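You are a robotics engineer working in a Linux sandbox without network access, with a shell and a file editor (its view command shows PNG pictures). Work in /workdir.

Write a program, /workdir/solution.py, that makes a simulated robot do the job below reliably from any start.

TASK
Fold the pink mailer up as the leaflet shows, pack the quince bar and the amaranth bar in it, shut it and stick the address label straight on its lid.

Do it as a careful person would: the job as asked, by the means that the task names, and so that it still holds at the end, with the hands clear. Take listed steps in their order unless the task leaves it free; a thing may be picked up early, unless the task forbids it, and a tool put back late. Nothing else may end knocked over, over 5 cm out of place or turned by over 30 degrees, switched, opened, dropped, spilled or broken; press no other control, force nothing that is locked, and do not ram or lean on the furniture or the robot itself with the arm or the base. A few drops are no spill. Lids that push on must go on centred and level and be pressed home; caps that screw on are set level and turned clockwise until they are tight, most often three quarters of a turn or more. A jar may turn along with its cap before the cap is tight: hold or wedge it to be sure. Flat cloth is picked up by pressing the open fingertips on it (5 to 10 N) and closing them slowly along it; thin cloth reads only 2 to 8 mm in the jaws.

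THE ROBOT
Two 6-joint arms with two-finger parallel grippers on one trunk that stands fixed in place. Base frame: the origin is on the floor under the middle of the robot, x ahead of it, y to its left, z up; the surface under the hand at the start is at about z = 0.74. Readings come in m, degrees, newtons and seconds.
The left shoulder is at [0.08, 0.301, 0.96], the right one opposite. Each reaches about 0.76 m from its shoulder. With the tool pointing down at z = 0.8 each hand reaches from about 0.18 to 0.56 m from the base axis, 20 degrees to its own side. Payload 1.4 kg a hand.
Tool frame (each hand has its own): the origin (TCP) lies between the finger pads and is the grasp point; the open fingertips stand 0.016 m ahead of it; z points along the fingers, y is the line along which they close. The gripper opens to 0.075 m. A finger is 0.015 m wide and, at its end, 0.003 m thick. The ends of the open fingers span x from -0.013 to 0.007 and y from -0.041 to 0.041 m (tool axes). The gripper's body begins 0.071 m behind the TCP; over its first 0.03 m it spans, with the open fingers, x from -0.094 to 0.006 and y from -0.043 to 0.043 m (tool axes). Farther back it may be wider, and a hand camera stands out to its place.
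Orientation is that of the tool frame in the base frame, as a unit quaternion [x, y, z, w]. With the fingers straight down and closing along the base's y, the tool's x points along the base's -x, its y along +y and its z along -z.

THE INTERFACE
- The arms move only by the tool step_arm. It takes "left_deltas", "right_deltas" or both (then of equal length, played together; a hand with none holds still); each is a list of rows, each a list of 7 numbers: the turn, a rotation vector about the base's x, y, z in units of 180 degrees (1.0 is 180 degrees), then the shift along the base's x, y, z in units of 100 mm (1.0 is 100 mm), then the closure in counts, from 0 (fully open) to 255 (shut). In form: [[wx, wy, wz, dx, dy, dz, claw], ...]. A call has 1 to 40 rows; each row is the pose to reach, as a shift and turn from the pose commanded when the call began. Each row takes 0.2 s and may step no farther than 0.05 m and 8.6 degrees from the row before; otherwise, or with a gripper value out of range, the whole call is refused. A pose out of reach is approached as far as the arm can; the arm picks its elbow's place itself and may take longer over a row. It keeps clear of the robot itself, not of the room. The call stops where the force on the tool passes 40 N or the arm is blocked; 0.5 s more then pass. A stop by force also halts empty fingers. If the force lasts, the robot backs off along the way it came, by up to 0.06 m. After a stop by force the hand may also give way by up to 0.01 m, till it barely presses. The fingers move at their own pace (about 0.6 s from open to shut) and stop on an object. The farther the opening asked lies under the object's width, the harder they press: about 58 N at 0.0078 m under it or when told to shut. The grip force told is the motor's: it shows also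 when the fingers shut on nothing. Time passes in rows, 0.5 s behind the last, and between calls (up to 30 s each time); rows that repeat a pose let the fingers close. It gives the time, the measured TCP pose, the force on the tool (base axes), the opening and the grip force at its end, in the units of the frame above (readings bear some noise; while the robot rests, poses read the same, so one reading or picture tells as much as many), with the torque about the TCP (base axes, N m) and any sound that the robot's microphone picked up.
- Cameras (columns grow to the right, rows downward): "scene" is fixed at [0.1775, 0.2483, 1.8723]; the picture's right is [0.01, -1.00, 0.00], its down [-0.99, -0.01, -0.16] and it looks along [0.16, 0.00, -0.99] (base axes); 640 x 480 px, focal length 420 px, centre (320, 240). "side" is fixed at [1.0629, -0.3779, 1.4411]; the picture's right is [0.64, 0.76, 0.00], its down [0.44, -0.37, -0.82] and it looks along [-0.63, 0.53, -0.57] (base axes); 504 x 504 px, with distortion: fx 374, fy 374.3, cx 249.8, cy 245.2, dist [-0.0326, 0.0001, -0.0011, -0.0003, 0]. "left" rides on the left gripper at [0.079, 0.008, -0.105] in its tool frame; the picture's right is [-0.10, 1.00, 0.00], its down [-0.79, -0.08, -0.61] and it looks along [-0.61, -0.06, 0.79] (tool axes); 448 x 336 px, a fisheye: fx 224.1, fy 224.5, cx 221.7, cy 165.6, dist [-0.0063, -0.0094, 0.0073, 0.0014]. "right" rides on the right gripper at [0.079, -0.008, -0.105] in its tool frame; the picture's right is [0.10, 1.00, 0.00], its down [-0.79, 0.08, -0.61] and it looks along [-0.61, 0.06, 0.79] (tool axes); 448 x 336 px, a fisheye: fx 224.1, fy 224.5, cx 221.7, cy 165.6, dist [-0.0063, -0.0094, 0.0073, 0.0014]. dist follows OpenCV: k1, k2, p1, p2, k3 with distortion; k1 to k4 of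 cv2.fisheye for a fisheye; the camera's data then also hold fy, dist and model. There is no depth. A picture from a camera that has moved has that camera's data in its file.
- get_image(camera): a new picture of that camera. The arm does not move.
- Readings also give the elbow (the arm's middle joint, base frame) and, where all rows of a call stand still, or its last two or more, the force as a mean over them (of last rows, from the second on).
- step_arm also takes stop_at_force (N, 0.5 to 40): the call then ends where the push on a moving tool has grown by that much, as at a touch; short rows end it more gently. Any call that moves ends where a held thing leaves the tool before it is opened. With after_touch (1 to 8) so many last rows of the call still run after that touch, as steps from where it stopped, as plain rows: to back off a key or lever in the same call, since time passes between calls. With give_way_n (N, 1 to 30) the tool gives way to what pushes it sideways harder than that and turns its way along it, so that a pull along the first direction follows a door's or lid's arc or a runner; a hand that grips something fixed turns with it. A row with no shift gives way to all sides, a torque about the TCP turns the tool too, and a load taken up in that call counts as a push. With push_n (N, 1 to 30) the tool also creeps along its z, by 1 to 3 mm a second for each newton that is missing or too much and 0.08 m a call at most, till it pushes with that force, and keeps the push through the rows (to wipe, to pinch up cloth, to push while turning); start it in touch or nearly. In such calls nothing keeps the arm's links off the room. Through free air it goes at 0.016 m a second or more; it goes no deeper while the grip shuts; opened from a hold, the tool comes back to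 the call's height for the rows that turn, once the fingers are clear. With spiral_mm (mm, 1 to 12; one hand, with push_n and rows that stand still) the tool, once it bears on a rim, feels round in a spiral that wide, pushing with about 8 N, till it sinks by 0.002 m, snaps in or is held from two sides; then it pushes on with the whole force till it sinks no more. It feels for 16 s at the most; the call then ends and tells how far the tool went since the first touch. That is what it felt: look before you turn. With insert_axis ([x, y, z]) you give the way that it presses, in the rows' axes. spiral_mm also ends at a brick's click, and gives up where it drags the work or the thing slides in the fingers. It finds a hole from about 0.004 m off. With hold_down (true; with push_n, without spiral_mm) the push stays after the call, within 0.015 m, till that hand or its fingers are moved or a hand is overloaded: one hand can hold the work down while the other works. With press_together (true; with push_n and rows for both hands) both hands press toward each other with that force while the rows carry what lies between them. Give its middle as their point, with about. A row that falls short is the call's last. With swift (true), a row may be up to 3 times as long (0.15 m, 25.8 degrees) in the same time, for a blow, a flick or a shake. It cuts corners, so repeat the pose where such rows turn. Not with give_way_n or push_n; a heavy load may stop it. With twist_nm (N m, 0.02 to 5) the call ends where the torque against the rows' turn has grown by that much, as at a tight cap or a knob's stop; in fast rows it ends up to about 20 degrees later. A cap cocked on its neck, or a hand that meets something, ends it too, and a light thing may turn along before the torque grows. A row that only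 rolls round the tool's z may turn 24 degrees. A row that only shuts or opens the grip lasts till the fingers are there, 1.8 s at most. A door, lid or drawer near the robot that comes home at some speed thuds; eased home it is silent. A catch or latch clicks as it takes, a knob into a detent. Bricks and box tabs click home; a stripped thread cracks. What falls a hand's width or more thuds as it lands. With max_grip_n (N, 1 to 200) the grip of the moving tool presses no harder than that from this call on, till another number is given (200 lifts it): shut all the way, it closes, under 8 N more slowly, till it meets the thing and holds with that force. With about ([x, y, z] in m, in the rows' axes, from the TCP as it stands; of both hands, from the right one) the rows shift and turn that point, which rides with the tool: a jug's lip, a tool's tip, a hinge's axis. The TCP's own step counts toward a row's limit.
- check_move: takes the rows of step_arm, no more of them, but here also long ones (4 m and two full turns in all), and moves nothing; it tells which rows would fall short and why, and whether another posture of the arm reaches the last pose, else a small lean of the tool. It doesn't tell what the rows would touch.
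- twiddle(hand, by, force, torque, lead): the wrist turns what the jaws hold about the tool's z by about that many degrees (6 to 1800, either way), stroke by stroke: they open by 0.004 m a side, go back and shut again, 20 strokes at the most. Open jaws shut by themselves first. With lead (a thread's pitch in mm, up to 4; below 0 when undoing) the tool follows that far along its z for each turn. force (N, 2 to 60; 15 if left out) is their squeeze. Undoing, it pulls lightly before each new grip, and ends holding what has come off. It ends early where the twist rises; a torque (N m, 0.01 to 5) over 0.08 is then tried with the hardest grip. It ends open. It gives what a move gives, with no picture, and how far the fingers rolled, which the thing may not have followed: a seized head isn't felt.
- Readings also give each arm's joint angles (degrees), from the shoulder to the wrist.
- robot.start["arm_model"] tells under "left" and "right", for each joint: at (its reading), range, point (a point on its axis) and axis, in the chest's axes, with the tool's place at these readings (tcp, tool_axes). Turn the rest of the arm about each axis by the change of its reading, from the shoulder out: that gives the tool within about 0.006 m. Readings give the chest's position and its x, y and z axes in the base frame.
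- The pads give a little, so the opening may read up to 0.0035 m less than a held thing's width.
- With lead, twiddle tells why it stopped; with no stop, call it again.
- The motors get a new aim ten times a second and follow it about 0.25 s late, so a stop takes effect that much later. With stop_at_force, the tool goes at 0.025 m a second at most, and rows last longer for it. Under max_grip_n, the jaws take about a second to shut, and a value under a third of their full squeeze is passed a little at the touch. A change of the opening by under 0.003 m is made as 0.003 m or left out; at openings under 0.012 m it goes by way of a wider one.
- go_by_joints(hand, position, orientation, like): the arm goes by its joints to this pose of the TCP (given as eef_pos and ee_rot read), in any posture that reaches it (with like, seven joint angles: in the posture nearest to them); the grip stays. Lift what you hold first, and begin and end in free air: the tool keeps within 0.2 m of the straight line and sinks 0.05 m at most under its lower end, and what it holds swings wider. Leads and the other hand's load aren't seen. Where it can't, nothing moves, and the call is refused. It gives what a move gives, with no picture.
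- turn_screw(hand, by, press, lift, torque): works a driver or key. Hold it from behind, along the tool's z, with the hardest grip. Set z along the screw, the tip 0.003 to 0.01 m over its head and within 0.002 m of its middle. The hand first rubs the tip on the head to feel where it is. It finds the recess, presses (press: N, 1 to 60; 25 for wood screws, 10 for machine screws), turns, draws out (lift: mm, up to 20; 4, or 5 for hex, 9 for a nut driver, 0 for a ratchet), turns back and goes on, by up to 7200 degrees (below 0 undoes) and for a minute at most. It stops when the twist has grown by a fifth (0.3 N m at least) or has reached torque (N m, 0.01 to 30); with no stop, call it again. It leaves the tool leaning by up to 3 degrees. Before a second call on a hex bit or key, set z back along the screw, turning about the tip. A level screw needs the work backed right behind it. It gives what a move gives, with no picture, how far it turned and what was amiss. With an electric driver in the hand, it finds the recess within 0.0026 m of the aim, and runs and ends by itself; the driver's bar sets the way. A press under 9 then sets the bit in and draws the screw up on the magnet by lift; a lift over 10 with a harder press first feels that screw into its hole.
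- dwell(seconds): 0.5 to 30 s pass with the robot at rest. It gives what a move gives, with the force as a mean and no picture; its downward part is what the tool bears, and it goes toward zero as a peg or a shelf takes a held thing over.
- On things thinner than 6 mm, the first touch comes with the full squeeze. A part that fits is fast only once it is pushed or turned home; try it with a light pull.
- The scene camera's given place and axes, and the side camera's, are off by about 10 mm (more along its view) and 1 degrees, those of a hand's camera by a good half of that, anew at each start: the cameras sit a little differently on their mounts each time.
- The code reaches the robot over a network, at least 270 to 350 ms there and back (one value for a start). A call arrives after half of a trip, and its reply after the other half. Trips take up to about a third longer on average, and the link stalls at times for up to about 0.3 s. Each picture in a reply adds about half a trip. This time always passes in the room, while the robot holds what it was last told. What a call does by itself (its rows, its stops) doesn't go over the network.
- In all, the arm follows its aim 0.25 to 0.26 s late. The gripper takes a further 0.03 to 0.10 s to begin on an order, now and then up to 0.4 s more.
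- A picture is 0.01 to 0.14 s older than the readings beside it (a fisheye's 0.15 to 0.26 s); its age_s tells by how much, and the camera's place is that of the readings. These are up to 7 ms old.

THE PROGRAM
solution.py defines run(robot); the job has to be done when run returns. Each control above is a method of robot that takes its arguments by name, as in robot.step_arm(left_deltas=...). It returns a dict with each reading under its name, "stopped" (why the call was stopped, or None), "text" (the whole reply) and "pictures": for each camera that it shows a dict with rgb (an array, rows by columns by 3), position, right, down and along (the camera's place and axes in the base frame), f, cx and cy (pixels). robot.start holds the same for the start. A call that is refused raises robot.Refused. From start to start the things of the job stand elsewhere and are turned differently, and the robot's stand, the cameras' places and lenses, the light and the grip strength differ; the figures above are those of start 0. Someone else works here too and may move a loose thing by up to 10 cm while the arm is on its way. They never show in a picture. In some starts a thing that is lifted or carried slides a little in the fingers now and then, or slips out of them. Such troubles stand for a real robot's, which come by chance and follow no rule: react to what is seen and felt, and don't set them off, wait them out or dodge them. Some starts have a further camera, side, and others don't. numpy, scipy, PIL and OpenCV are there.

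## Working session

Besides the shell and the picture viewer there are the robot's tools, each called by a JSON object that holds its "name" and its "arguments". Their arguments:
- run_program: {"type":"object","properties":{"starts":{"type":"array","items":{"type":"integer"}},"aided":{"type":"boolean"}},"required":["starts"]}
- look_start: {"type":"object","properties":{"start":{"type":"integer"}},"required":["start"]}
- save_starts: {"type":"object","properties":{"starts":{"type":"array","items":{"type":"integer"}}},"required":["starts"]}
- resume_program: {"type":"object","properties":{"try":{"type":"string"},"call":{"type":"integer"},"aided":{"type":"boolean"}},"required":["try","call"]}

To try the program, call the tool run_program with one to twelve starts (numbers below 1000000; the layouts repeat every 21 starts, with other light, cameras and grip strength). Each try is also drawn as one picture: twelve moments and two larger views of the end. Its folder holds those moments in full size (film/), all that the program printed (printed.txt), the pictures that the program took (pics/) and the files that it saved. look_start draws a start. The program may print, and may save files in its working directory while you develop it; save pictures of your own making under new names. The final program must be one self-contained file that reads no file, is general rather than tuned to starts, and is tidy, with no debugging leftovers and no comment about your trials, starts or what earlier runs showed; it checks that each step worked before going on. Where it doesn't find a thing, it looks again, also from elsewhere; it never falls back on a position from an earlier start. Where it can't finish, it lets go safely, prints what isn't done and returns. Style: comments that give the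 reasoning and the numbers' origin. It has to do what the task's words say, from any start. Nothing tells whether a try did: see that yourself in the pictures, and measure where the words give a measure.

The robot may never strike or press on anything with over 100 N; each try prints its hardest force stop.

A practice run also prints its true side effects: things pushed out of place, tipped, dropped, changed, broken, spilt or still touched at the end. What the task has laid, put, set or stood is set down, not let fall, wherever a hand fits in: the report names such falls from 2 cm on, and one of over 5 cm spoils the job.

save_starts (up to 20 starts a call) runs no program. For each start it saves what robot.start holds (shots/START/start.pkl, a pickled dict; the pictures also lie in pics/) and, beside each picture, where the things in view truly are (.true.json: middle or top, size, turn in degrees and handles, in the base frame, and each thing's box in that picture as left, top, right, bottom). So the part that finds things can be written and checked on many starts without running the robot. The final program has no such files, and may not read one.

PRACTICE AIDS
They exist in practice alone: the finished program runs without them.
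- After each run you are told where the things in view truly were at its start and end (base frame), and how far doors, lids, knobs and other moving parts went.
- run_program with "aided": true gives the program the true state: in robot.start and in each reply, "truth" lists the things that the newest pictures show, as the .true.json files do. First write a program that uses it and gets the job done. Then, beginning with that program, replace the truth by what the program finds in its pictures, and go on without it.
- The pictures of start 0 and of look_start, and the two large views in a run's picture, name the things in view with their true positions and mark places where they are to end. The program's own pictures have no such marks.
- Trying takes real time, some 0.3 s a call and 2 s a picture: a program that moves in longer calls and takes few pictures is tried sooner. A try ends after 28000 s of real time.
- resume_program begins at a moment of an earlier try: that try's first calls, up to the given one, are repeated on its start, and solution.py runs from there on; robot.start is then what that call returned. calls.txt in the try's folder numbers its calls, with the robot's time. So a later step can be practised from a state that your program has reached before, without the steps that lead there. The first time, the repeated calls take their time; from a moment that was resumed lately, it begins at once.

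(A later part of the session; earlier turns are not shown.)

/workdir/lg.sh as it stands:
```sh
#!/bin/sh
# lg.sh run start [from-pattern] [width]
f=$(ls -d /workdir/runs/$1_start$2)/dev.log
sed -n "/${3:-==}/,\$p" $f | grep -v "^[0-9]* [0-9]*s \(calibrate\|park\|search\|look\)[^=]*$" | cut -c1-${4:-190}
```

{"name": "run_program", "arguments": {"starts": [57,21,31,36,23,24,39,28], "aided": true}}

```text
start 57: the program ran to its end; ended at 1703 s after 612 calls; force stops 0; side effects: none; picture: runs/113_start57/film.png
truly, at the start (base frame, m): pink mailer middle [0.438, -0.042, 0.741], turned 15.0 degrees; quince bar middle [0.458, 0.38, 0.75], turned -76.0 degrees; pink mailer inside top [0.437, -0.038, 0.743], turned 15.0 degrees; amaranth bar middle [0.332, 0.301, 0.749], turned -16.0 degrees; address label middle [0.321, -0.318, 0.815], turned -84.0 degrees; pink mailer left lid wing middle [0.295, 0.094, 0.741], turned to 0.0 degrees (shut 90.0, open 0.0); pink mailer lid middle [0.393, 0.121, 0.741], turned to -0.0 degrees (shut 90.0, open 0.0); pink mailer tuck flap middle [0.371, 0.199, 0.741], turned to -0.0 degrees (shut 90.0, open 0.0); pink mailer left wall top middle [0.284, -0.084, 0.741], turned to -0.0 degrees (shut 90.0, open 0.0); pink mailer left inner wall middle [0.249, -0.094, 0.741], turned to -0.0 degrees (shut 90.0, open 0.0); pink mailer left back ear middle [0.312, 0.01, 0.741], turned to 0.0 degrees (shut 90.0, open 0.0); pink mailer left outer wall middle [0.32, -0.074, 0.741], turned to -0.0 degrees (shut 90.0, open 0.0); pink mailer back wall middle [0.415, 0.041, 0.741], turned to -0.0 degrees (shut 90.0, open 0.0); pink mailer left front ear middle [0.356, -0.152, 0.741], turned to -0.0 degrees (shut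 90.0, open 0.0); pink mailer right lid wing middle [0.491, 0.148, 0.741], turned to 0.0 degrees (shut 90.0, open 0.0); pink mailer right back ear middle [0.519, 0.068, 0.741], turned to 0.0 degrees (shut 90.0, open 0.0)
truly, at the end (base frame, m): address label middle [0.41, 0.046, 0.81], turned -79.0 degrees; label feeder middle [0.364, -0.314, 0.777], turned -84.0 degrees
truly, parts that move: pink mailer left lid wing turns from 90 (shut) to 0 (open) degrees: 0 at the start, 0 to 154.7 on the way, 91.5 at the end; pink mailer lid turns from 90 (shut) to 0 (open) degrees: -0 at the start, -6.6 to 91.5 on the way, 91.5 at the end; pink mailer tuck flap turns from 90 (shut) to 0 (open) degrees: -0 at the start, -0 to 128.3 on the way, 88.1 at the end; pink mailer left wall top turns from 90 (shut) to 0 (open) degrees: -0 at the start, -0.1 to 98.2 on the way, 92 at the end; pink mailer left inner wall turns from 90 (shut) to 0 (open) degrees: -0 at the start, -0 to 112.9 on the way, 87.4 at the end; pink mailer left back ear turns from 90 (shut) to 0 (open) degrees: 0 at the start, -32.6 to 159 on the way, 89.5 at the end; pink mailer left outer wall turns from 90 (shut) to 0 (open) degrees: -0 at the start, -0 to 90.6 on the way, 89.6 at the end; pink mailer back wall turns from 90 (shut) to 0 (open) degrees: -0 at the start, -0 to 148.2 on the way, 91.1 at the end
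The mailer is folded, packed, shut and labelled.

start 21: the program ran to its end; ended at 1280 s after 440 calls; force stops 0; side effects: none; picture: runs/113_start21/film.png
truly, at the start (base frame, m): pink mailer middle [0.494, 0.119, 0.741], turned 63.0 degrees; quince bar middle [0.501, 0.56, 0.75], turned 117.0 degrees; pink mailer inside top [0.49, 0.121, 0.743], turned 63.0 degrees; amaranth bar middle [0.365, 0.464, 0.749], turned -1.0 degrees; address label middle [0.411, -0.248, 0.815], turned -89.0 degrees; pink mailer left lid wing middle [0.297, 0.105, 0.741], turned to 0.0 degrees (shut 90.0, open 0.0); pink mailer left back ear middle [0.37, 0.062, 0.741], turned to 0.0 degrees (shut 90.0, open 0.0); pink mailer left inner wall middle [0.404, -0.056, 0.741], turned to -0.0 degrees (shut 90.0, open 0.0); pink mailer tuck flap middle [0.271, 0.233, 0.741], turned to -0.0 degrees (shut 90.0, open 0.0); pink mailer left wall top middle [0.421, -0.023, 0.741], turned to -0.0 degrees (shut 90.0, open 0.0); pink mailer left outer wall middle [0.438, 0.01, 0.741], turned to -0.0 degrees (shut 90.0, open 0.0); pink mailer lid middle [0.343, 0.196, 0.741], turned to -0.0 degrees (shut 90.0, open 0.0); pink mailer right lid wing middle [0.39, 0.287, 0.741], turned to 0.0 degrees (shut 90.0, open 0.0); pink mailer back wall middle [0.417, 0.158, 0.741], turned to -0.0 degrees (shut 90.0, open 0.0); pink mailer right back ear middle [0.468, 0.253, 0.741], turned to 0.0 degrees (shut 90.0, open 0.0); pink mailer left front ear middle [0.519, -0.015, 0.741], turned to -0.0 degrees (shut 90.0, open 0.0)
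truly, at the end (base frame, m): pink mailer middle [0.406, 0.069, 0.741], turned -82.0 degrees; quince bar middle [0.405, 0.072, 0.753], turned -80.0 degrees; pink mailer inside top [0.41, 0.069, 0.743], turned -82.0 degrees; amaranth bar middle [0.405, 0.068, 0.772], turned -81.0 degrees; address label middle [0.405, 0.051, 0.809], turned -82.0 degrees; label feeder middle [0.454, -0.247, 0.777], turned -89.0 degrees
truly, parts that move: pink mailer left lid wing turns from 90 (shut) to 0 (open) degrees: 0 at the start, 0 to 151.2 on the way, 89.6 at the end; pink mailer left back ear turns from 90 (shut) to 0 (open) degrees: 0 at the start, -27.9 to 156.5 on the way, 89.5 at the end; pink mailer left inner wall turns from 90 (shut) to 0 (open) degrees: -0 at the start, -0.4 to 111.6 on the way, 88.2 at the end; pink mailer tuck flap turns from 90 (shut) to 0 (open) degrees: -0 at the start, -2.8 to 120.8 on the way, 88.1 at the end; pink mailer left wall top turns from 90 (shut) to 0 (open) degrees: -0 at the start, -0.6 to 97.8 on the way, 91.2 at the end; pink mailer left outer wall turns from 90 (shut) to 0 (open) degrees: -0 at the start, -0.1 to 90.4 on the way, 89.6 at the end; pink mailer lid turns from 90 (shut) to 0 (open) degrees: -0 at the start, -8.3 to 91.5 on the way, 91.5 at the end; pink mailer right lid wing turns from 90 (shut) to 0 (open) degrees: 0 at the start, 0 to 151.5 on the way, 89.7 at the end
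The mailer is folded, packed, shut and labelled.

start 31: the program ran to its end; ended at 1367 s after 501 calls; force stops 0; side effects: none; picture: runs/113_start31/film.png
truly, at the start (base frame, m): pink mailer middle [0.495, -0.106, 0.741], turned 1.0 degrees; quince bar middle [0.443, 0.288, 0.75], turned -122.0 degrees; pink mailer inside top [0.495, -0.102, 0.743], turned 1.0 degrees; amaranth bar middle [0.415, 0.423, 0.749], turned 52.0 degrees; address label middle [0.314, -0.318, 0.815], turned -105.0 degrees; pink mailer left inner wall middle [0.298, -0.109, 0.741], turned to -0.0 degrees (shut 90.0, open 0.0); pink mailer left wall top middle [0.335, -0.108, 0.741], turned to -0.0 degrees (shut 90.0, open 0.0); pink mailer left outer wall middle [0.372, -0.108, 0.741], turned to -0.0 degrees (shut 90.0, open 0.0); pink mailer left front ear middle [0.388, -0.191, 0.741], turned to -0.0 degrees (shut 90.0, open 0.0); pink mailer left back ear middle [0.386, -0.023, 0.741], turned to 0.0 degrees (shut 90.0, open 0.0); pink mailer left lid wing middle [0.39, 0.062, 0.741], turned to 0.0 degrees (shut 90.0, open 0.0); pink mailer tuck flap middle [0.491, 0.144, 0.741], turned to -0.0 degrees (shut 90.0, open 0.0); label feeder middle [0.356, -0.329, 0.777], turned -105.0 degrees; pink mailer lid middle [0.492, 0.064, 0.741], turned to -0.0 degrees (shut 90.0, open 0.0); pink mailer front wall middle [0.496, -0.191, 0.741], turned to 0.0 degrees (shut 90.0, open 0.0); pink mailer back wall middle [0.493, -0.02, 0.741], turned to -0.0 degrees (shut 90.0, open 0.0)
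truly, at the end (base frame, m): pink mailer middle [0.395, 0.065, 0.741], turned -81.0 degrees; quince bar middle [0.394, 0.063, 0.753], turned 100.0 degrees; pink mailer inside top [0.399, 0.066, 0.743], turned -81.0 degrees; amaranth bar middle [0.395, 0.062, 0.772], turned -82.0 degrees; address label middle [0.337, -0.325, 0.815], turned -105.0 degrees; label feeder middle [0.356, -0.329, 0.777], turned -105.0 degrees
truly, parts that move: pink mailer left inner wall turns from 90 (shut) to 0 (open) degrees: -0 at the start, -0.2 to 112.5 on the way, 89 at the end; pink mailer left wall top turns from 90 (shut) to 0 (open) degrees: -0 at the start, -18.7 to 97.6 on the way, 90.4 at the end; pink mailer left outer wall turns from 90 (shut) to 0 (open) degrees: -0 at the start, -0 to 90.5 on the way, 89.6 at the end; pink mailer left front ear turns from 90 (shut) to 0 (open) degrees: -0 at the start, -28.6 to 161.7 on the way, 89.4 at the end; pink mailer left back ear turns from 90 (shut) to 0 (open) degrees: 0 at the start, -27.9 to 159.5 on the way, 89.5 at the end; pink mailer left lid wing turns from 90 (shut) to 0 (open) degrees: 0 at the start, 0 to 150.3 on the way, 89.1 at the end; pink mailer tuck flap turns from 90 (shut) to 0 (open) degrees: -0 at the start, -0 to 126.5 on the way, 88.2 at the end; pink mailer lid turns from 90 (shut) to 0 (open) degrees: -0 at the start, -11.3 to 91.5 on the way, 91.4 at the end
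Trouble while trying to stick the label on: the label has stayed on the feeder
Trouble while trying to stick the label on: the label has stayed on the feeder
Trouble while trying to stick the label on: the label has stayed on the feeder
Trouble while trying to stick the label on: the label has stayed on the feeder
Trouble while trying to stick the label on: the label has stayed on the feeder
Trouble while trying to stick the label on: the label has stayed on the feeder
Not done: stick the label on; check that the lid has stayed shut

start 36: the program ran to its end; ended at 1203 s after 425 calls; force stops 0; side effects: none; picture: runs/113_start36/film.png
truly, at the start (base frame, m): pink mailer middle [0.438, -0.042, 0.741], turned 15.0 degrees; quince bar middle [0.458, 0.38, 0.75], turned -76.0 degrees; pink mailer inside top [0.437, -0.038, 0.743], turned 15.0 degrees; amaranth bar middle [0.332, 0.301, 0.749], turned -16.0 degrees; address label middle [0.321, -0.318, 0.815], turned -84.0 degrees; pink mailer left outer wall middle [0.32, -0.074, 0.741], turned to -0.0 degrees (shut 90.0, open 0.0); pink mailer left wall top middle [0.284, -0.084, 0.741], turned to -0.0 degrees (shut 90.0, open 0.0); pink mailer left front ear middle [0.356, -0.152, 0.741], turned to -0.0 degrees (shut 90.0, open 0.0); pink mailer left inner wall middle [0.249, -0.094, 0.741], turned to -0.0 degrees (shut 90.0, open 0.0); pink mailer left back ear middle [0.312, 0.01, 0.741], turned to 0.0 degrees (shut 90.0, open 0.0); pink mailer front wall middle [0.46, -0.124, 0.741], turned to 0.0 degrees (shut 90.0, open 0.0); pink mailer back wall middle [0.415, 0.041, 0.741], turned to -0.0 degrees (shut 90.0, open 0.0); pink mailer left lid wing middle [0.295, 0.094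, 0.741], turned to 0.0 degrees (shut 90.0, open 0.0); pink mailer tuck flap middle [0.371, 0.199, 0.741], turned to -0.0 degrees (shut 90.0, open 0.0); label feeder middle [0.364, -0.314, 0.777], turned -84.0 degrees; pink mailer lid middle [0.393, 0.121, 0.741], turned to -0.0 degrees (shut 90.0, open 0.0)
truly, at the end (base frame, m): pink mailer middle [0.406, 0.065, 0.741], turned -81.0 degrees; quince bar middle [0.401, 0.064, 0.753], turned -81.0 degrees; pink mailer inside top [0.41, 0.066, 0.743], turned -81.0 degrees; amaranth bar middle [0.403, 0.062, 0.772], turned -82.0 degrees; address label middle [0.411, 0.046, 0.809], turned -80.0 degrees; label feeder middle [0.364, -0.314, 0.777], turned -84.0 degrees
truly, parts that move: pink mailer left outer wall turns from 90 (shut) to 0 (open) degrees: -0 at the start, -0 to 90.6 on the way, 89.6 at the end; pink mailer left wall top turns from 90 (shut) to 0 (open) degrees: -0 at the start, -0.1 to 94.9 on the way, 91.7 at the end; pink mailer left front ear turns from 90 (shut) to 0 (open) degrees: -0 at the start, -15 to 164.9 on the way, 89.5 at the end; pink mailer left inner wall turns from 90 (shut) to 0 (open) degrees: -0 at the start, -0 to 111.9 on the way, 87.7 at the end; pink mailer left back ear turns from 90 (shut) to 0 (open) degrees: 0 at the start, -27.9 to 158.3 on the way, 89.5 at the end; pink mailer front wall turns from 90 (shut) to 0 (open) degrees: 0 at the start, -2.5 to 142.3 on the way, 89.3 at the end; pink mailer back wall turns from 90 (shut) to 0 (open) degrees: -0 at the start, -0 to 147.2 on the way, 91.1 at the end; pink mailer left lid wing turns from 90 (shut) to 0 (open) degrees: 0 at the start, -0.3 to 155.7 on the way, 92.2 at the end
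The mailer is folded, packed, shut and labelled.

start 23: the program ran to its end; ended at 1311 s after 460 calls; force stops 0; side effects: none; picture: runs/113_start23/film.png
truly, at the start (base frame, m): pink mailer middle [0.375, -0.019, 0.741], turned -68.0 degrees; quince bar middle [0.354, 0.323, 0.75], turned 17.0 degrees; pink mailer inside top [0.378, -0.018, 0.743], turned -68.0 degrees; amaranth bar middle [0.543, 0.259, 0.749], turned -116.0 degrees; address label middle [0.458, -0.297, 0.815], turned -123.0 degrees; pink mailer left inner wall middle [0.301, 0.163, 0.741], turned to -0.0 degrees (shut 90.0, open 0.0); pink mailer left wall top middle [0.315, 0.129, 0.741], turned to -0.0 degrees (shut 90.0, open 0.0); pink mailer left outer wall middle [0.329, 0.094, 0.741], turned to -0.0 degrees (shut 90.0, open 0.0); pink mailer left back ear middle [0.412, 0.112, 0.741], turned to 0.0 degrees (shut 90.0, open 0.0); pink mailer right front ear middle [0.337, -0.151, 0.741], turned to -0.0 degrees (shut 90.0, open 0.0); pink mailer front wall middle [0.296, -0.051, 0.741], turned to 0.0 degrees (shut 90.0, open 0.0); pink mailer left lid wing middle [0.493, 0.138, 0.741], turned to 0.0 degrees (shut 90.0, open 0.0); pink mailer right outer wall middle [0.42, -0.133, 0.741], turned to -0.0 degrees (shut 90.0, open 0.0); pink mailer left front ear middle [0.256, 0.049, 0.741], turned to -0.0 degrees (shut 90.0, open 0.0); pink mailer right wall top middle [0.434, -0.168, 0.741], turned to -0.0 degrees (shut 90.0, open 0.0); pink mailer right inner wall middle [0.448, -0.201, 0.741], turned to -0.0 degrees (shut 90.0, open 0.0)
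truly, at the end (base frame, m): pink mailer middle [0.397, 0.07, 0.741], turned -79.0 degrees; quince bar middle [0.394, 0.066, 0.753], turned -80.0 degrees; pink mailer inside top [0.401, 0.071, 0.743], turned -79.0 degrees; amaranth bar middle [0.395, 0.066, 0.772], turned 100.0 degrees; address label middle [0.399, 0.056, 0.809], turned -79.0 degrees; label feeder middle [0.494, -0.321, 0.777], turned -123.0 degrees
truly, parts that move: pink mailer left inner wall turns from 90 (shut) to 0 (open) degrees: -0 at the start, -0.2 to 112.5 on the way, 88.2 at the end; pink mailer left wall top turns from 90 (shut) to 0 (open) degrees: -0 at the start, -18.5 to 95.5 on the way, 91.2 at the end; pink mailer left outer wall turns from 90 (shut) to 0 (open) degrees: -0 at the start, -0.4 to 90.5 on the way, 89.6 at the end; pink mailer left back ear turns from 90 (shut) to 0 (open) degrees: 0 at the start, -27 to 154.3 on the way, 89.4 at the end; pink mailer right front ear turns from 90 (shut) to 0 (open) degrees: -0 at the start, -21.8 to 155.3 on the way, 89.5 at the end; pink mailer front wall turns from 90 (shut) to 0 (open) degrees: 0 at the start, -0.5 to 144.5 on the way, 89.3 at the end; pink mailer left lid wing turns from 90 (shut) to 0 (open) degrees: 0 at the start, 0 to 153.3 on the way, 90.3 at the end; pink mailer right outer wall turns from 90 (shut) to 0 (open) degrees: -0 at the start, -0.1 to 90.4 on the way, 89.6 at the end
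The mailer is folded, packed, shut and labelled.

start 24: the program ran to its end; ended at 349 s after 179 calls; force stops 0; side effects: none; picture: runs/113_start24/film.png
truly, at the start (base frame, m): pink mailer middle [0.48, -0.025, 0.741], turned -112.0 degrees; quince bar middle [0.337, 0.348, 0.75], turned 28.0 degrees; pink mailer inside top [0.483, -0.026, 0.743], turned -112.0 degrees; amaranth bar middle [0.33, 0.177, 0.749], turned 139.0 degrees; address label middle [0.398, -0.388, 0.815], turned -86.0 degrees; pink mailer right front ear middle [0.361, -0.093, 0.741], turned to -0.0 degrees (shut 90.0, open 0.0); pink mailer right outer wall middle [0.434, -0.138, 0.741], turned to -0.0 degrees (shut 90.0, open 0.0); pink mailer right wall top middle [0.42, -0.173, 0.741], turned to -0.0 degrees (shut 90.0, open 0.0); pink mailer right inner wall middle [0.406, -0.207, 0.741], turned to -0.0 degrees (shut 90.0, open 0.0); pink mailer front wall middle [0.401, 0.007, 0.741], turned to 0.0 degrees (shut 90.0, open 0.0); pink mailer left front ear middle [0.442, 0.106, 0.741], turned to -0.0 degrees (shut 90.0, open 0.0); pink mailer right back ear middle [0.517, -0.156, 0.741], turned to 0.0 degrees (shut 90.0, open 0.0); pink mailer back wall middle [0.559, -0.057, 0.741], turned to -0.0 degrees (shut 90.0, open 0.0); pink mailer left outer wall middle [0.525, 0.089, 0.741], turned to -0.0 degrees (shut 90.0, open 0.0); pink mailer left wall top middle [0.539, 0.124, 0.741], turned to -0.0 degrees (shut 90.0, open 0.0); pink mailer left inner wall middle [0.553, 0.157, 0.741], turned to -0.0 degrees (shut 90.0, open 0.0)
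truly, at the end (base frame, m): pink mailer middle [0.48, -0.025, 0.741], turned -112.0 degrees; quince bar middle [0.532, 0.46, 0.75], turned 0.0 degrees; pink mailer inside top [0.483, -0.026, 0.743], turned -112.0 degrees; amaranth bar middle [0.345, 0.128, 0.763], turned 144.0 degrees; address label middle [0.398, -0.388, 0.815], turned -86.0 degrees; label feeder middle [0.441, -0.385, 0.777], turned -86.0 degrees
truly, parts that move: pink mailer right front ear turns from 90 (shut) to 0 (open) degrees: -0 at the start, -0 to -0 on the way, -0 at the end; pink mailer right outer wall turns from 90 (shut) to 0 (open) degrees: -0 at the start, -0 to -0 on the way, -0 at the end; pink mailer right wall top turns from 90 (shut) to 0 (open) degrees: -0 at the start, -0 to -0 on the way, -0 at the end; pink mailer right inner wall turns from 90 (shut) to 0 (open) degrees: -0 at the start, -0 to -0 on the way, -0 at the end; pink mailer front wall turns from 90 (shut) to 0 (open) degrees: 0 at the start, 0 to 0 on the way, 0 at the end; pink mailer left front ear turns from 90 (shut) to 0 (open) degrees: -0 at the start, -0 to -0 on the way, -0 at the end; pink mailer right back ear turns from 90 (shut) to 0 (open) degrees: 0 at the start, 0 to 0 on the way, 0 at the end; pink mailer back wall turns from 90 (shut) to 0 (open) degrees: -0 at the start, -0 to -0 on the way, -0 at the end
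Trouble while trying to set the bars aside: the jaws have not closed on the amaranth bar
Trouble while trying to set the bars aside: the amaranth bar is not to be found
Trouble while trying to set the bars aside: the amaranth bar is not to be found
Trouble while trying to set the bars aside: the amaranth bar is not to be found
Trouble while trying to set the bars aside: the amaranth bar is not to be found
Trouble while trying to set the bars aside: the amaranth bar is not to be found
Not done: set the bars aside; bring the blank within reach; start the folds; raise the back wall; raise the front wall; fold the ears; fold the left side wall; fold the right side wall; pack the quince bar; pack the amaranth bar; fold the right wing; fold the left wing; shut the lid; stick the label on; check that the lid has stayed shut

start 39: the program ran to its end; ended at 1303 s after 473 calls; force stops 0; side effects: none; picture: runs/113_start39/film.png
truly, at the start (base frame, m): pink mailer middle [0.439, -0.071, 0.741], turned -82.0 degrees; quince bar middle [0.335, 0.393, 0.75], turned 37.0 degrees; pink mailer inside top [0.443, -0.071, 0.743], turned -82.0 degrees; amaranth bar middle [0.504, 0.317, 0.749], turned -98.0 degrees; address label middle [0.39, -0.404, 0.815], turned -126.0 degrees; pink mailer front wall middle [0.355, -0.083, 0.741], turned to 0.0 degrees (shut 90.0, open 0.0); pink mailer right front ear middle [0.371, -0.19, 0.741], turned to -0.0 degrees (shut 90.0, open 0.0); pink mailer left front ear middle [0.341, 0.024, 0.741], turned to -0.0 degrees (shut 90.0, open 0.0); pink mailer right outer wall middle [0.456, -0.193, 0.741], turned to -0.0 degrees (shut 90.0, open 0.0); pink mailer right wall top middle [0.461, -0.23, 0.741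], turned to -0.0 degrees (shut 90.0, open 0.0); pink mailer left outer wall middle [0.422, 0.05, 0.741], turned to -0.0 degrees (shut 90.0, open 0.0); pink mailer left inner wall middle [0.412, 0.123, 0.741], turned to -0.0 degrees (shut 90.0, open 0.0); pink mailer left wall top middle [0.417, 0.087, 0.741], turned to -0.0 degrees (shut 90.0, open 0.0); pink mailer back wall middle [0.524, -0.059, 0.741], turned to -0.0 degrees (shut 90.0, open 0.0); pink mailer right inner wall middle [0.466, -0.266, 0.741], turned to -0.0 degrees (shut 90.0, open 0.0); pink mailer right back ear middle [0.537, -0.166, 0.741], turned to 0.0 degrees (shut 90.0, open 0.0)
truly, at the end (base frame, m): pink mailer middle [0.395, 0.068, 0.741], turned -82.0 degrees; quince bar middle [0.394, 0.063, 0.753], turned -82.0 degrees; pink mailer inside top [0.399, 0.068, 0.743], turned -82.0 degrees; amaranth bar middle [0.394, 0.064, 0.772], turned 98.0 degrees; address label middle [0.396, 0.052, 0.81], turned -82.0 degrees; label feeder middle [0.425, -0.429, 0.777], turned -126.0 degrees
truly, parts that move: pink mailer front wall turns from 90 (shut) to 0 (open) degrees: 0 at the start, -2.8 to 142.3 on the way, 89.3 at the end; pink mailer right front ear turns from 90 (shut) to 0 (open) degrees: -0 at the start, -15 to 153 on the way, 89.5 at the end; pink mailer left front ear turns from 90 (shut) to 0 (open) degrees: -0 at the start, -15 to 163.3 on the way, 89.5 at the end; pink mailer right outer wall turns from 90 (shut) to 0 (open) degrees: -0 at the start, -0.1 to 90.4 on the way, 89.6 at the end; pink mailer right wall top turns from 90 (shut) to 0 (open) degrees: -0 at the start, -0 to 99.5 on the way, 93.8 at the end; pink mailer left outer wall turns from 90 (shut) to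 0 (open) degrees: -0 at the start, -0.1 to 90.5 on the way, 89.6 at the end; pink mailer left inner wall turns from 90 (shut) to 0 (open) degrees: -0 at the start, -0.3 to 112.6 on the way, 87.9 at the end; pink mailer left wall top turns from 90 (shut) to 0 (open) degrees: -0 at the start, -8.5 to 95.3 on the way, 91.5 at the end
Trouble while trying to fold the right side wall: the tab of the right wall has not clicked home
The mailer is folded, packed, shut and labelled.

start 28: the program ran to its end; ended at 1523 s after 552 calls; force stops 0; side effects: none; picture: runs/113_start28/film.png
truly, at the start (base frame, m): pink mailer middle [0.411, -0.051, 0.741], turned 112.0 degrees; quince bar middle [0.322, 0.277, 0.75], turned -74.0 degrees; pink mailer inside top [0.407, -0.052, 0.743], turned 112.0 degrees; amaranth bar middle [0.496, 0.159, 0.749], turned 127.0 degrees; address label middle [0.377, -0.407, 0.815], turned -90.0 degrees; pink mailer right wall top middle [0.351, 0.097, 0.741], turned to -0.0 degrees (shut 90.0, open 0.0); pink mailer left back ear middle [0.373, -0.182, 0.741], turned to 0.0 degrees (shut 90.0, open 0.0); pink mailer right inner wall middle [0.337, 0.131, 0.741], turned to -0.0 degrees (shut 90.0, open 0.0); pink mailer left lid wing middle [0.293, -0.209, 0.741], turned to 0.0 degrees (shut 90.0, open 0.0); pink mailer right outer wall middle [0.365, 0.063, 0.741], turned to -0.0 degrees (shut 90.0, open 0.0); pink mailer right back ear middle [0.292, 0.017, 0.741], turned to 0.0 degrees (shut 90.0, open 0.0); pink mailer back wall middle [0.331, -0.083, 0.741], turned to -0.0 degrees (shut 90.0, open 0.0); pink mailer left outer wall middle [0.457, -0.164, 0.741], turned to -0.0 degrees (shut 90.0, open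 0.0); pink mailer lid middle [0.254, -0.115, 0.741], turned to -0.0 degrees (shut 90.0, open 0.0); pink mailer right front ear middle [0.448, 0.08, 0.741], turned to -0.0 degrees (shut 90.0, open 0.0); pink mailer left wall top middle [0.471, -0.199, 0.741], turned to -0.0 degrees (shut 90.0, open 0.0)
truly, at the end (base frame, m): pink mailer middle [0.409, 0.066, 0.741], turned -81.0 degrees; quince bar middle [0.406, 0.06, 0.753], turned -81.0 degrees; pink mailer inside top [0.412, 0.067, 0.743], turned -81.0 degrees; amaranth bar middle [0.406, 0.062, 0.772], turned 99.0 degrees; address label middle [0.417, 0.044, 0.809], turned -81.0 degrees; label feeder middle [0.42, -0.406, 0.777], turned -90.0 degrees
truly, parts that move: pink mailer right wall top turns from 90 (shut) to 0 (open) degrees: -0 at the start, -0.2 to 94.6 on the way, 92.6 at the end; pink mailer left back ear turns from 90 (shut) to 0 (open) degrees: 0 at the start, -27.9 to 159.2 on the way, 89.5 at the end; pink mailer right inner wall turns from 90 (shut) to 0 (open) degrees: -0 at the start, -0.7 to 112.5 on the way, 86.8 at the end; pink mailer left lid wing turns from 90 (shut) to 0 (open) degrees: 0 at the start, 0 to 153.2 on the way, 90.7 at the end; pink mailer right outer wall turns from 90 (shut) to 0 (open) degrees: -0 at the start, -0.1 to 90.4 on the way, 89.6 at the end; pink mailer right back ear turns from 90 (shut) to 0 (open) degrees: 0 at the start, -27.9 to 153.5 on the way, 89.5 at the end; pink mailer back wall turns from 90 (shut) to 0 (open) degrees: -0 at the start, -0.1 to 147 on the way, 91.1 at the end; pink mailer left outer wall turns from 90 (shut) to 0 (open) degrees: -0 at the start, -0.2 to 90.6 on the way, 89.6 at the end
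Trouble while trying to fold the right side wall: the tab of the right wall has not clicked home
Trouble while trying to pack the amaranth bar: the amaranth bar lies where the hand cannot take it
Trouble while trying to pack the amaranth bar: the amaranth bar lies where the hand cannot take it
The mailer is folded, packed, shut and labelled.
```

```bash
cd /workdir; cat src/g_finish.py | sed -n 170,329p
```

```text
                pushed = False
                continue
            pushed = True
            # The right hand holds the box down by its right wall's top, leaning out of the wing's way.
            self.go(RIGHT, self.to(130, -20, 115, self.straddling(1, 32, 25)), self.to(100, 0, 80),
                    self.to(83.5, 0, 80), speed=0.12)
            self.go(RIGHT, self.to(83, 0, 73), Aim(push=-17 * Z), speed=0.02)
            if lid > 68:
                self.press_lid()
            elif lid < 28 or tuck < 16:
                self.crease_lid(lid, tuck)
            elif tuck < 62:
                self.crease_tuck(lid, tuck)
            else:
                self.tuck_in(lid, tuck)
                self.press_lid()
            self.go(RIGHT, RELAX, self.to(130, 0, 115))
            self.park(LEFT)
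        raise Trouble('the lid does not stay shut')

    # ------------------------------------------------------------------------------ leaflet 8: label

    @staticmethod
    def label_aim(label, pitch, camera_side, rise, gap, shift=ZERO):
        """The lower finger 12 mm under the label's free end, with that end lifted by `rise` mm.

        The end stands out 24 mm over the feeder; lifted, it swings about a point some 45 mm in.
        """
        into = toward(label.yaw)
        axes = lean(label.yaw, 90 - pitch, label.yaw + 90 * camera_side)
        upward = into * cos_sin(pitch)[1] + Z * cos_sin(pitch)[0]
        end = (rise ** 2 / 90 - 40) * into + rise * Z
        return Aim(np.array([label.x, label.y, FEEDER_TOP]) + (end + 12 * axes[:, 2] + gap / 2 * upward + shift) / 1000,
                   axes, gap)

    @staticmethod
    def label_gap(pitch):
        """With the lower fingertip 14 mm under the feeder's top, the upper one passes 18 mm over it."""
        return min(32 / cos_sin(pitch)[0], OPEN)

    def label_grip(self, label):
        """The flattest pitch of the fingers that the arm allows, and the side for the camera.

        Over 75 degrees, the upper finger would land on the feeder. The camera is better on the right,
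        where the box need not be turned for it.
        """
        behind = -22 * toward(label.yaw)
        for pitch, side in sorted(itertools.product(range(40, 76, 5), (-1, 1)), key=lambda grip: grip[0] + 7 * grip[1]):
            aims = [self.label_aim(label, pitch, side, 0, self.label_gap(pitch), behind + up * Z) for up in (-4, 30, 70)]
            aims.append(self.label_aim(label, pitch, side, pitch / 3.2, 0))
            if all(self.reachable(RIGHT, *aim[:2], 5) for aim in aims):
                return pitch, side
        raise Trouble('the label lies out of reach')

    def turn_box(self):
        """Turns the shut box some 25 degrees to the left, with a push at the front wall's right end."""
        axes = self.tilted(120, 25, 300)
        self.go(RIGHT, *self.swing(RIGHT, self.to(75, -80, 110, axes, 0)), self.to(75, -72, 25), speed=0.2)
        self.go(RIGHT, self.to(77, -50, 25), self.to(86, -8, 25), self.to(95, -30, 25), self.to(110, -50, 110), speed=0.05)
        self.park()
        self.box['yaw'] += 22
        self.look()

    def peel_label(self, label):
        """Takes the label by its free end."""
        for _ in range(4):
            pitch, camera_side = self.label_grip(label)
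            # Off to the side, the camera sees the whole label past the fingers.
            view = self.label_aim(label, pitch, camera_side, 0, 52, 55 * Z - 22 * toward(label.yaw))
            aside = view._replace(tip=view.tip - 0.035 * view.axes[:, 0])
            self.go(RIGHT, *self.swing(RIGHT, aside if self.reachable(RIGHT, *aside[:2], 2) else view), STILL, speed=0.2)
            seen = self.picture(RIGHT).find_label(label, 0.13, 30)
            if seen.score < 0.6:
                raise Trouble('the label is no longer where it was')
            settled = np.hypot(seen.x - label.x, seen.y - label.y) < 0.015 and abs(wrap(seen.yaw - label.yaw)) < 5
            label = seen
            if settled:
                break

        def aim(rise, gap, shift=ZERO):
            return self.label_aim(label, pitch, camera_side, rise, gap, shift)

        wide, behind, under = self.label_gap(pitch), -22 * toward(label.yaw), (12 * cos_sin(pitch)[1] - 14) * Z
        self.go(RIGHT, aim(0, wide, behind + 45 * Z), aim(0, wide, behind + under), speed=0.12)
        self.go(RIGHT, aim(0, wide, under), STILL, speed=0.04)
        # The pad lifts the end without sliding on its glue, and stays put while the upper finger closes:
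        # slowly, as arm and gripper lag by different times, and a push end on would slide the label back.
        self.held_label = camera_side
        with suppress(Trouble):             # the glue has the finger by now, so a stop is no reason to let go
            self.go(RIGHT, aim(0, wide), aim(pitch / 3.2, wide), STILL, STILL, aim(pitch / 3.2, 0), speed=0.015)
        self.go(RIGHT, aim(pitch / 3.2, 0), STILL, STILL, speed=0.03)
        back = -0.03 * self.aim[RIGHT].axes[:, 2]
        self.go(RIGHT, self.shifted(RIGHT, back), self.shifted(RIGHT, 1.5 * back + 0.09 * Z), STILL, speed=0.04)
        if self.picture(RIGHT).find_label(label, 0.02, 10).score > 0.75:
            self.held_label = None
            raise Trouble('the label has stayed on the feeder')

    def press_label(self, y):
        self.go(LEFT, RELAX, self.shifted(LEFT, 0.015 * Z), self.to(17, y, LID_TOP + 15), self.to(17, y, LID_TOP + 5))
        self.go(LEFT, self.to(17, y, LID_TOP), Aim(push=-6 * Z), STILL, speed=0.02)

    def lay_label(self):
        """Lays the label across the lid, 17 mm right of its middle as the leaflet shows, and presses it on."""
        axes = self.tilted(90, 45, 90 + 90 * self.held_label)

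        def laying(slope, up=0):
            # The far end comes down at y = 40. The free 53 mm then sink flat; 15 mm stay along the fingers.
            c, s = cos_sin(slope)
            return self.to(17, 40 - 53.3 * c - 10.4, LID_TOP + 53.3 * s + 10.4 + up, axes, 0)

        self.move({RIGHT: self.swing(RIGHT, laying(45, 45)),
                   LEFT: self.swing(LEFT, self.to(-110, 65, 160, self.tilted(-30, 38, 150), 0))}, speed=0.15)
        self.go(RIGHT, laying(45, 12), STILL)
        self.go(RIGHT, *map(laying, span(45, 0)), STILL, speed=0.03)
        # The left hand holds the label down while the right one draws its finger off the glue.
        self.go(LEFT, self.to(7, 32, LID_TOP + 20))
        self.press_label(24)
        self.go(RIGHT, self.shifted(RIGHT, 0.002 * Z, gap=14), STILL, self.shifted(RIGHT, self.along(0, -0.03, 0.001)),
                speed=0.03)
        self.go(RIGHT, self.to(57, -75, 130), self.to(150, -60, 150))
        for y in (0, -18, -32, 34):
            self.press_label(y)
        self.go(LEFT, RELAX, self.shifted(LEFT, 0.03 * Z), self.to(-110, 0, 170), speed=0.12)
        self.park()

    def stick_label(self):
        for _ in range(3):
            top = self.from_above()
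            self.look({}, top)
            stuck = top.find_stuck_label((*self.at(17, 0)[:2], self.box['yaw'] + 90))
            if stuck.score > 0.5:
                askew = abs(wrap(stuck.yaw - self.box['yaw'] - 90))
                if askew > 8:
                    print(f'The label sticks {askew:.0f} degrees askew.')
                return
            if self.held_label is None or self.overview().find_label(self.label, 0.15, 45).score > 0.78:
                self.find_label()
                if self.label_grip(self.label)[1] > 0 and self.box['yaw'] < -66:
                    self.turn_box()         # with its camera on the left, the wrist cannot roll far enough
                self.peel_label(self.label)
            self.lay_label()
        raise Trouble('the label is not on the lid')


def run(robot):
    job = Job(robot)
    steps = [('find the blank', job.survey), ('set the bars aside', job.clear_table),
             ('bring the blank within reach', job.bring_blank), ('start the folds', job.start_folds),
             ('raise the back wall', job.raise_back), ('raise the front wall', job.raise_front),
             ('fold the ears', job.fold_ears)]
    steps += [(f'fold the {hand} side wall', partial(job.fold_side, hand)) for hand in HANDS]
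    steps += [(f'pack the {name}', partial(job.pack, name)) for name in BARS]
    steps += [(f'fold the {hand} wing', partial(job.fold_wing, hand)) for hand in (RIGHT, LEFT)]
    steps += [('shut the lid', job.shut_lid), ('stick the label on', job.stick_label),
              ('check that the lid has stayed shut', job.shut_lid)]
    for number, (name, step) in enumerate(steps):
        if not job.attempt(name, step):
            print('Not done: ' + '; '.join(name for name, _ in steps[number:]))
            return
    print('The mailer is folded, packed, shut and labelled.')
```

```bash
cd /workdir; cat cl.sh; cat sm.sh; grep -n "== " runs/113_start31/dev.log | tail -9; grep -n "== " runs/113_start24/dev.log | head; ls runs/113_start24/pics | head -80 | tr '\n' ' '
```

```text
#!/bin/sh
# compact log: cl.sh run start from [until]
./lg.sh $1 $2 "$3" 230 | sed "/${4:-ZZZZ}/,\$d" | grep -v "back_off\|settle" | sed "s/quince=([^)]*)//; s/amaranth=([^)]*)//; s/^[0-9]* [0-9]*s //; s/<[a-z_]*//; s/'//g; s/{x: /{/; s/ y: / /; s/yaw: //; s/^\([a-z_]*\):[0-9]*/\1/; s/  */ /g" | sed "s/ (the readings[^|]*one//; s/stopped in //; s/the force on the tool passed its limit at//" | awk '{k=$1; if(k==p && k!="look"){$1=""}; p=k; printf "%s|", $0; if(k=="look"||k=="==")printf "\n"}'; echo
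#!/bin/sh
# sm.sh run: troubles, stops and the end state of each start
for d in /workdir/runs/$1_start*; do
  echo "$(basename $d) $(grep -c . $d/calls.txt) calls; $(grep -h '^Not done\|^The ' $d/printed.txt | cut -c1-60 | tr '\n' ' ')"
  grep -h "TROUBLE\|STOP\|REFUSED\|REACH\|Traceback\|Error" $d/dev.log | sed "s/'//g" | cut -c1-${2:-170} | head -${3:-8}
done
195:== fold the ears (call 161)
253:== fold the left side wall (call 212)
285:== fold the right side wall (call 242)
317:== pack the quince bar (call 272)
343:== pack the amaranth bar (call 293)
361:== fold the right wing (call 307)
392:== fold the left wing (call 332)
415:== shut the lid (call 350)
476:== stick the label on (call 405)
1:== find the blank (call 0)
34:== set the bars aside (call 29)
000_left.json 000_left.png 000_right.json 000_right.png 000_scene.json 000_scene.png 000_side.json 000_side.png 002_scene.json 002_scene.png 003_scene.json 003_scene.png 006_left.json 006_left.png 008_left.json 008_left.png 011_left.json 011_left.png 013_left.json 013_left.png 016_left.json 016_left.png 021_right.json 021_right.png 024_right.json 024_right.png 026_right.json 026_right.png 029_right.json 029_right.png 031_right.json 031_right.png 036_scene.json 036_scene.png 037_scene.json 037_scene.png 038_scene.json 038_scene.png 039_scene.json 039_scene.png 040_scene.json 040_scene.png 041_scene.json 041_scene.png 043_left.json 043_left.png 053_scene.json 053_scene.png 054_scene.json 054_scene.png 055_scene.json 055_scene.png 057_left.json 057_left.png 070_scene.json 070_scene.png 071_scene.json 071_scene.png 073_left.json 073_left.png 077_left.json 077_left.png 081_left.json 081_left.png 085_left.json 085_left.png 089_left.json 089_left.png 092_left.json 092_left.png 100_scene.json 100_scene.png 101_scene.json 101_scene.png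 103_left.json 103_left.png 107_left.json 107_left.png 110_left.json 110_left.png 
```

View /workdir/runs/113_start24/film.png

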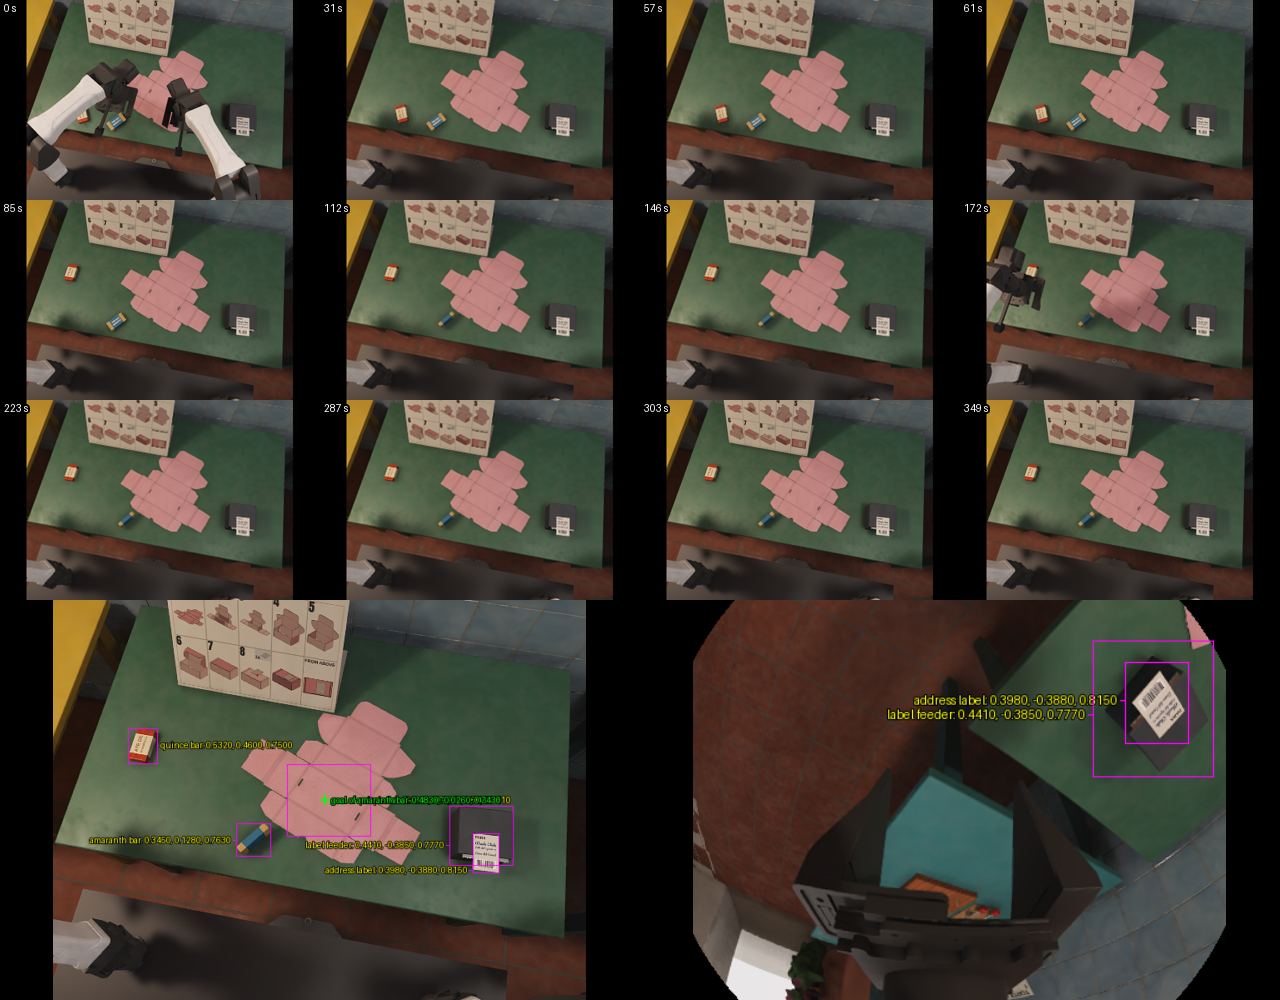

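```bash
cd /workdir; sed -n 34,90p runs/113_start24/dev.log | cut -c1-260; sed -n 476,500p runs/113_start31/dev.log | cut -c1-260
```

```text
== set the bars aside (call 29)
30 57s overview:876<search scene 
   found the quince bar [344.0, 348.0, 28.0, 98.0]
31 57s overview:876<search scene 
   found the amaranth bar [337.0, 179.0, -42.0, 82.0]
32 57s overview:876<search scene 
   found the quince bar [344.0, 348.0, 28.0, 98.0]
33 57s overview:876<search scene 
   found the amaranth bar [337.0, 179.0, -42.0, 81.0]
34 64s take_bar:1086<set_aside L[-290,-270,88]w75f2 
35 64s take_bar:1087<set_aside left 
36 67s take_bar:1096<set_aside L[-294,-277,8]w75f3 
37 71s take_bar:1097<set_aside L[-293,-277,8]w46f1 quince=(336,350,750,27)
38 73s set_aside:1130<clear_table L[-294,-279,37]w46f2 quince=(335,351,779,27)
39 76s set_aside:1131<clear_table L[-470,-141,14]w46f6 quince=(532,460,758,0)
40 80s set_aside:1132<clear_table L[-470,-143,85]w66f6 quince=(532,460,750,0)
41 84s park:789<overview L[-422,-475,209]w66f4 
42 84s overview:876<search scene 
   found the quince bar [537.0, 461.0, 1.0, 97.0]
43 84s overview:876<search scene 
   found the amaranth bar [337.0, 179.0, -42.0, 82.0]
44 84s overview:876<search scene 
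   found the quince bar [537.0, 461.0, -1.0, 98.0]
45 90s take_bar:1086<set_aside L[-129,-214,87]w75f1 
46 90s take_bar:1087<set_aside left 
47 93s take_bar:1096<set_aside L[-131,-217,14]w75f30 amaranth=(321,106,749,136,'tilt1')
48 100s take_bar:1097<set_aside L[-130,-217,8]w0f2 amaranth=(345,128,763,144,'tilt90')
   TROUBLE the jaws have not closed on the amaranth bar [] 1099
   BACK OFF
49 102s back_off:991 L[-132,-217,8]w12f1 R[596,-72,211]w75f1 
50 106s back_off:1000 L[-190,-246,141]w12f2 
51 107s back_off:1000 R[596,-72,211]w75f1 
52 111s park:789<back_off L[-422,-475,210]w12f2 
53 112s settle:795<back_off 
54 114s settle:795<back_off 
55 114s overview:876<search scene 
   found the quince bar [537.0, 461.0, 1.0, 97.0]
56 114s overview:876<search scene 
57 119s from_hand:886<search L[-261,-207,278]w75f4 
58 119s from_hand:887<search left 
59 122s park:789<from_hand L[-423,-473,210]w75f5 
60 125s from_hand:886<search L[-230,-283,280]w75f1 
61 125s from_hand:887<search left 
62 129s park:789<from_hand L[-422,-478,210]w75f2 
63 133s from_hand:886<search L[-63,-198,281]w75f5 
64 133s from_hand:887<search left 
65 138s park:789<from_hand L[-419,-476,211]w75f3 
66 142s from_hand:886<search L[-81,-273,280]w75f3 
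67 142s from_hand:887<search left 
68 146s park:789<from_hand L[-420,-476,210]w75f4 
69 148s from_hand:886<search L[-412,-336,281]w75f6 
70 148s from_hand:887<search left 
71 151s park:789<from_hand L[-419,-473,210]w75f5 
72 153s from_hand:886<search L[-348,-379,279]w75f2 
73 153s from_hand:887<search left 
74 155s park:789<from_hand L[-422,-475,210]w75f2 
   TROUBLE the amaranth bar is not to be found [] 899
== stick the label on (call 405)
406 1162s from_above:904<stick_label scene 
   look {'x': 395, 'y': 66, 'yaw': -81} true (395, 65, -81) {}
407 1162s overview:876<search scene 
   found the label [318.0, -313.0, -17.0, 100.0]
408 1169s peel_label:1804<stick_label R[317,-154,126]w52f4 
409 1169s peel_label:1805<stick_label right 
410 1171s peel_label:1817<stick_label R[359,-163,75]w75f2 
411 1173s peel_label:1818<stick_label R[367,-144,74]w75f3 
412 1179s peel_label:1823<stick_label R[354,-170,81]w0f2 label=(337,-325,815,-105)
413 1180s peel_label:1824<stick_label R[354,-170,81]w0f2 
414 1185s peel_label:1826<stick_label R[347,-187,212]w0f2 
415 1185s peel_label:1827<stick_label right 
   TROUBLE the label has stayed on the feeder [] 1829
   BACK OFF
416 1187s back_off:991 L[-508,-116,206]w12f0 R[347,-188,212]w12f2 
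417 1188s back_off:1000 L[-508,-116,206]w12f1 
418 1189s back_off:1000 R[347,-188,212]w12f2 
419 1194s park:789<back_off R[576,-293,208]w12f4 
420 1195s settle:795<back_off 
421 1196s settle:795<back_off 
422 1196s from_above:904<stick_label scene 
   look {'x': 395, 'y': 66, 'yaw': -81} true (395, 65, -81) {}
423 1196s overview:876<search scene 
   found the label [338.0, -320.0, -15.0, 95.0]
```

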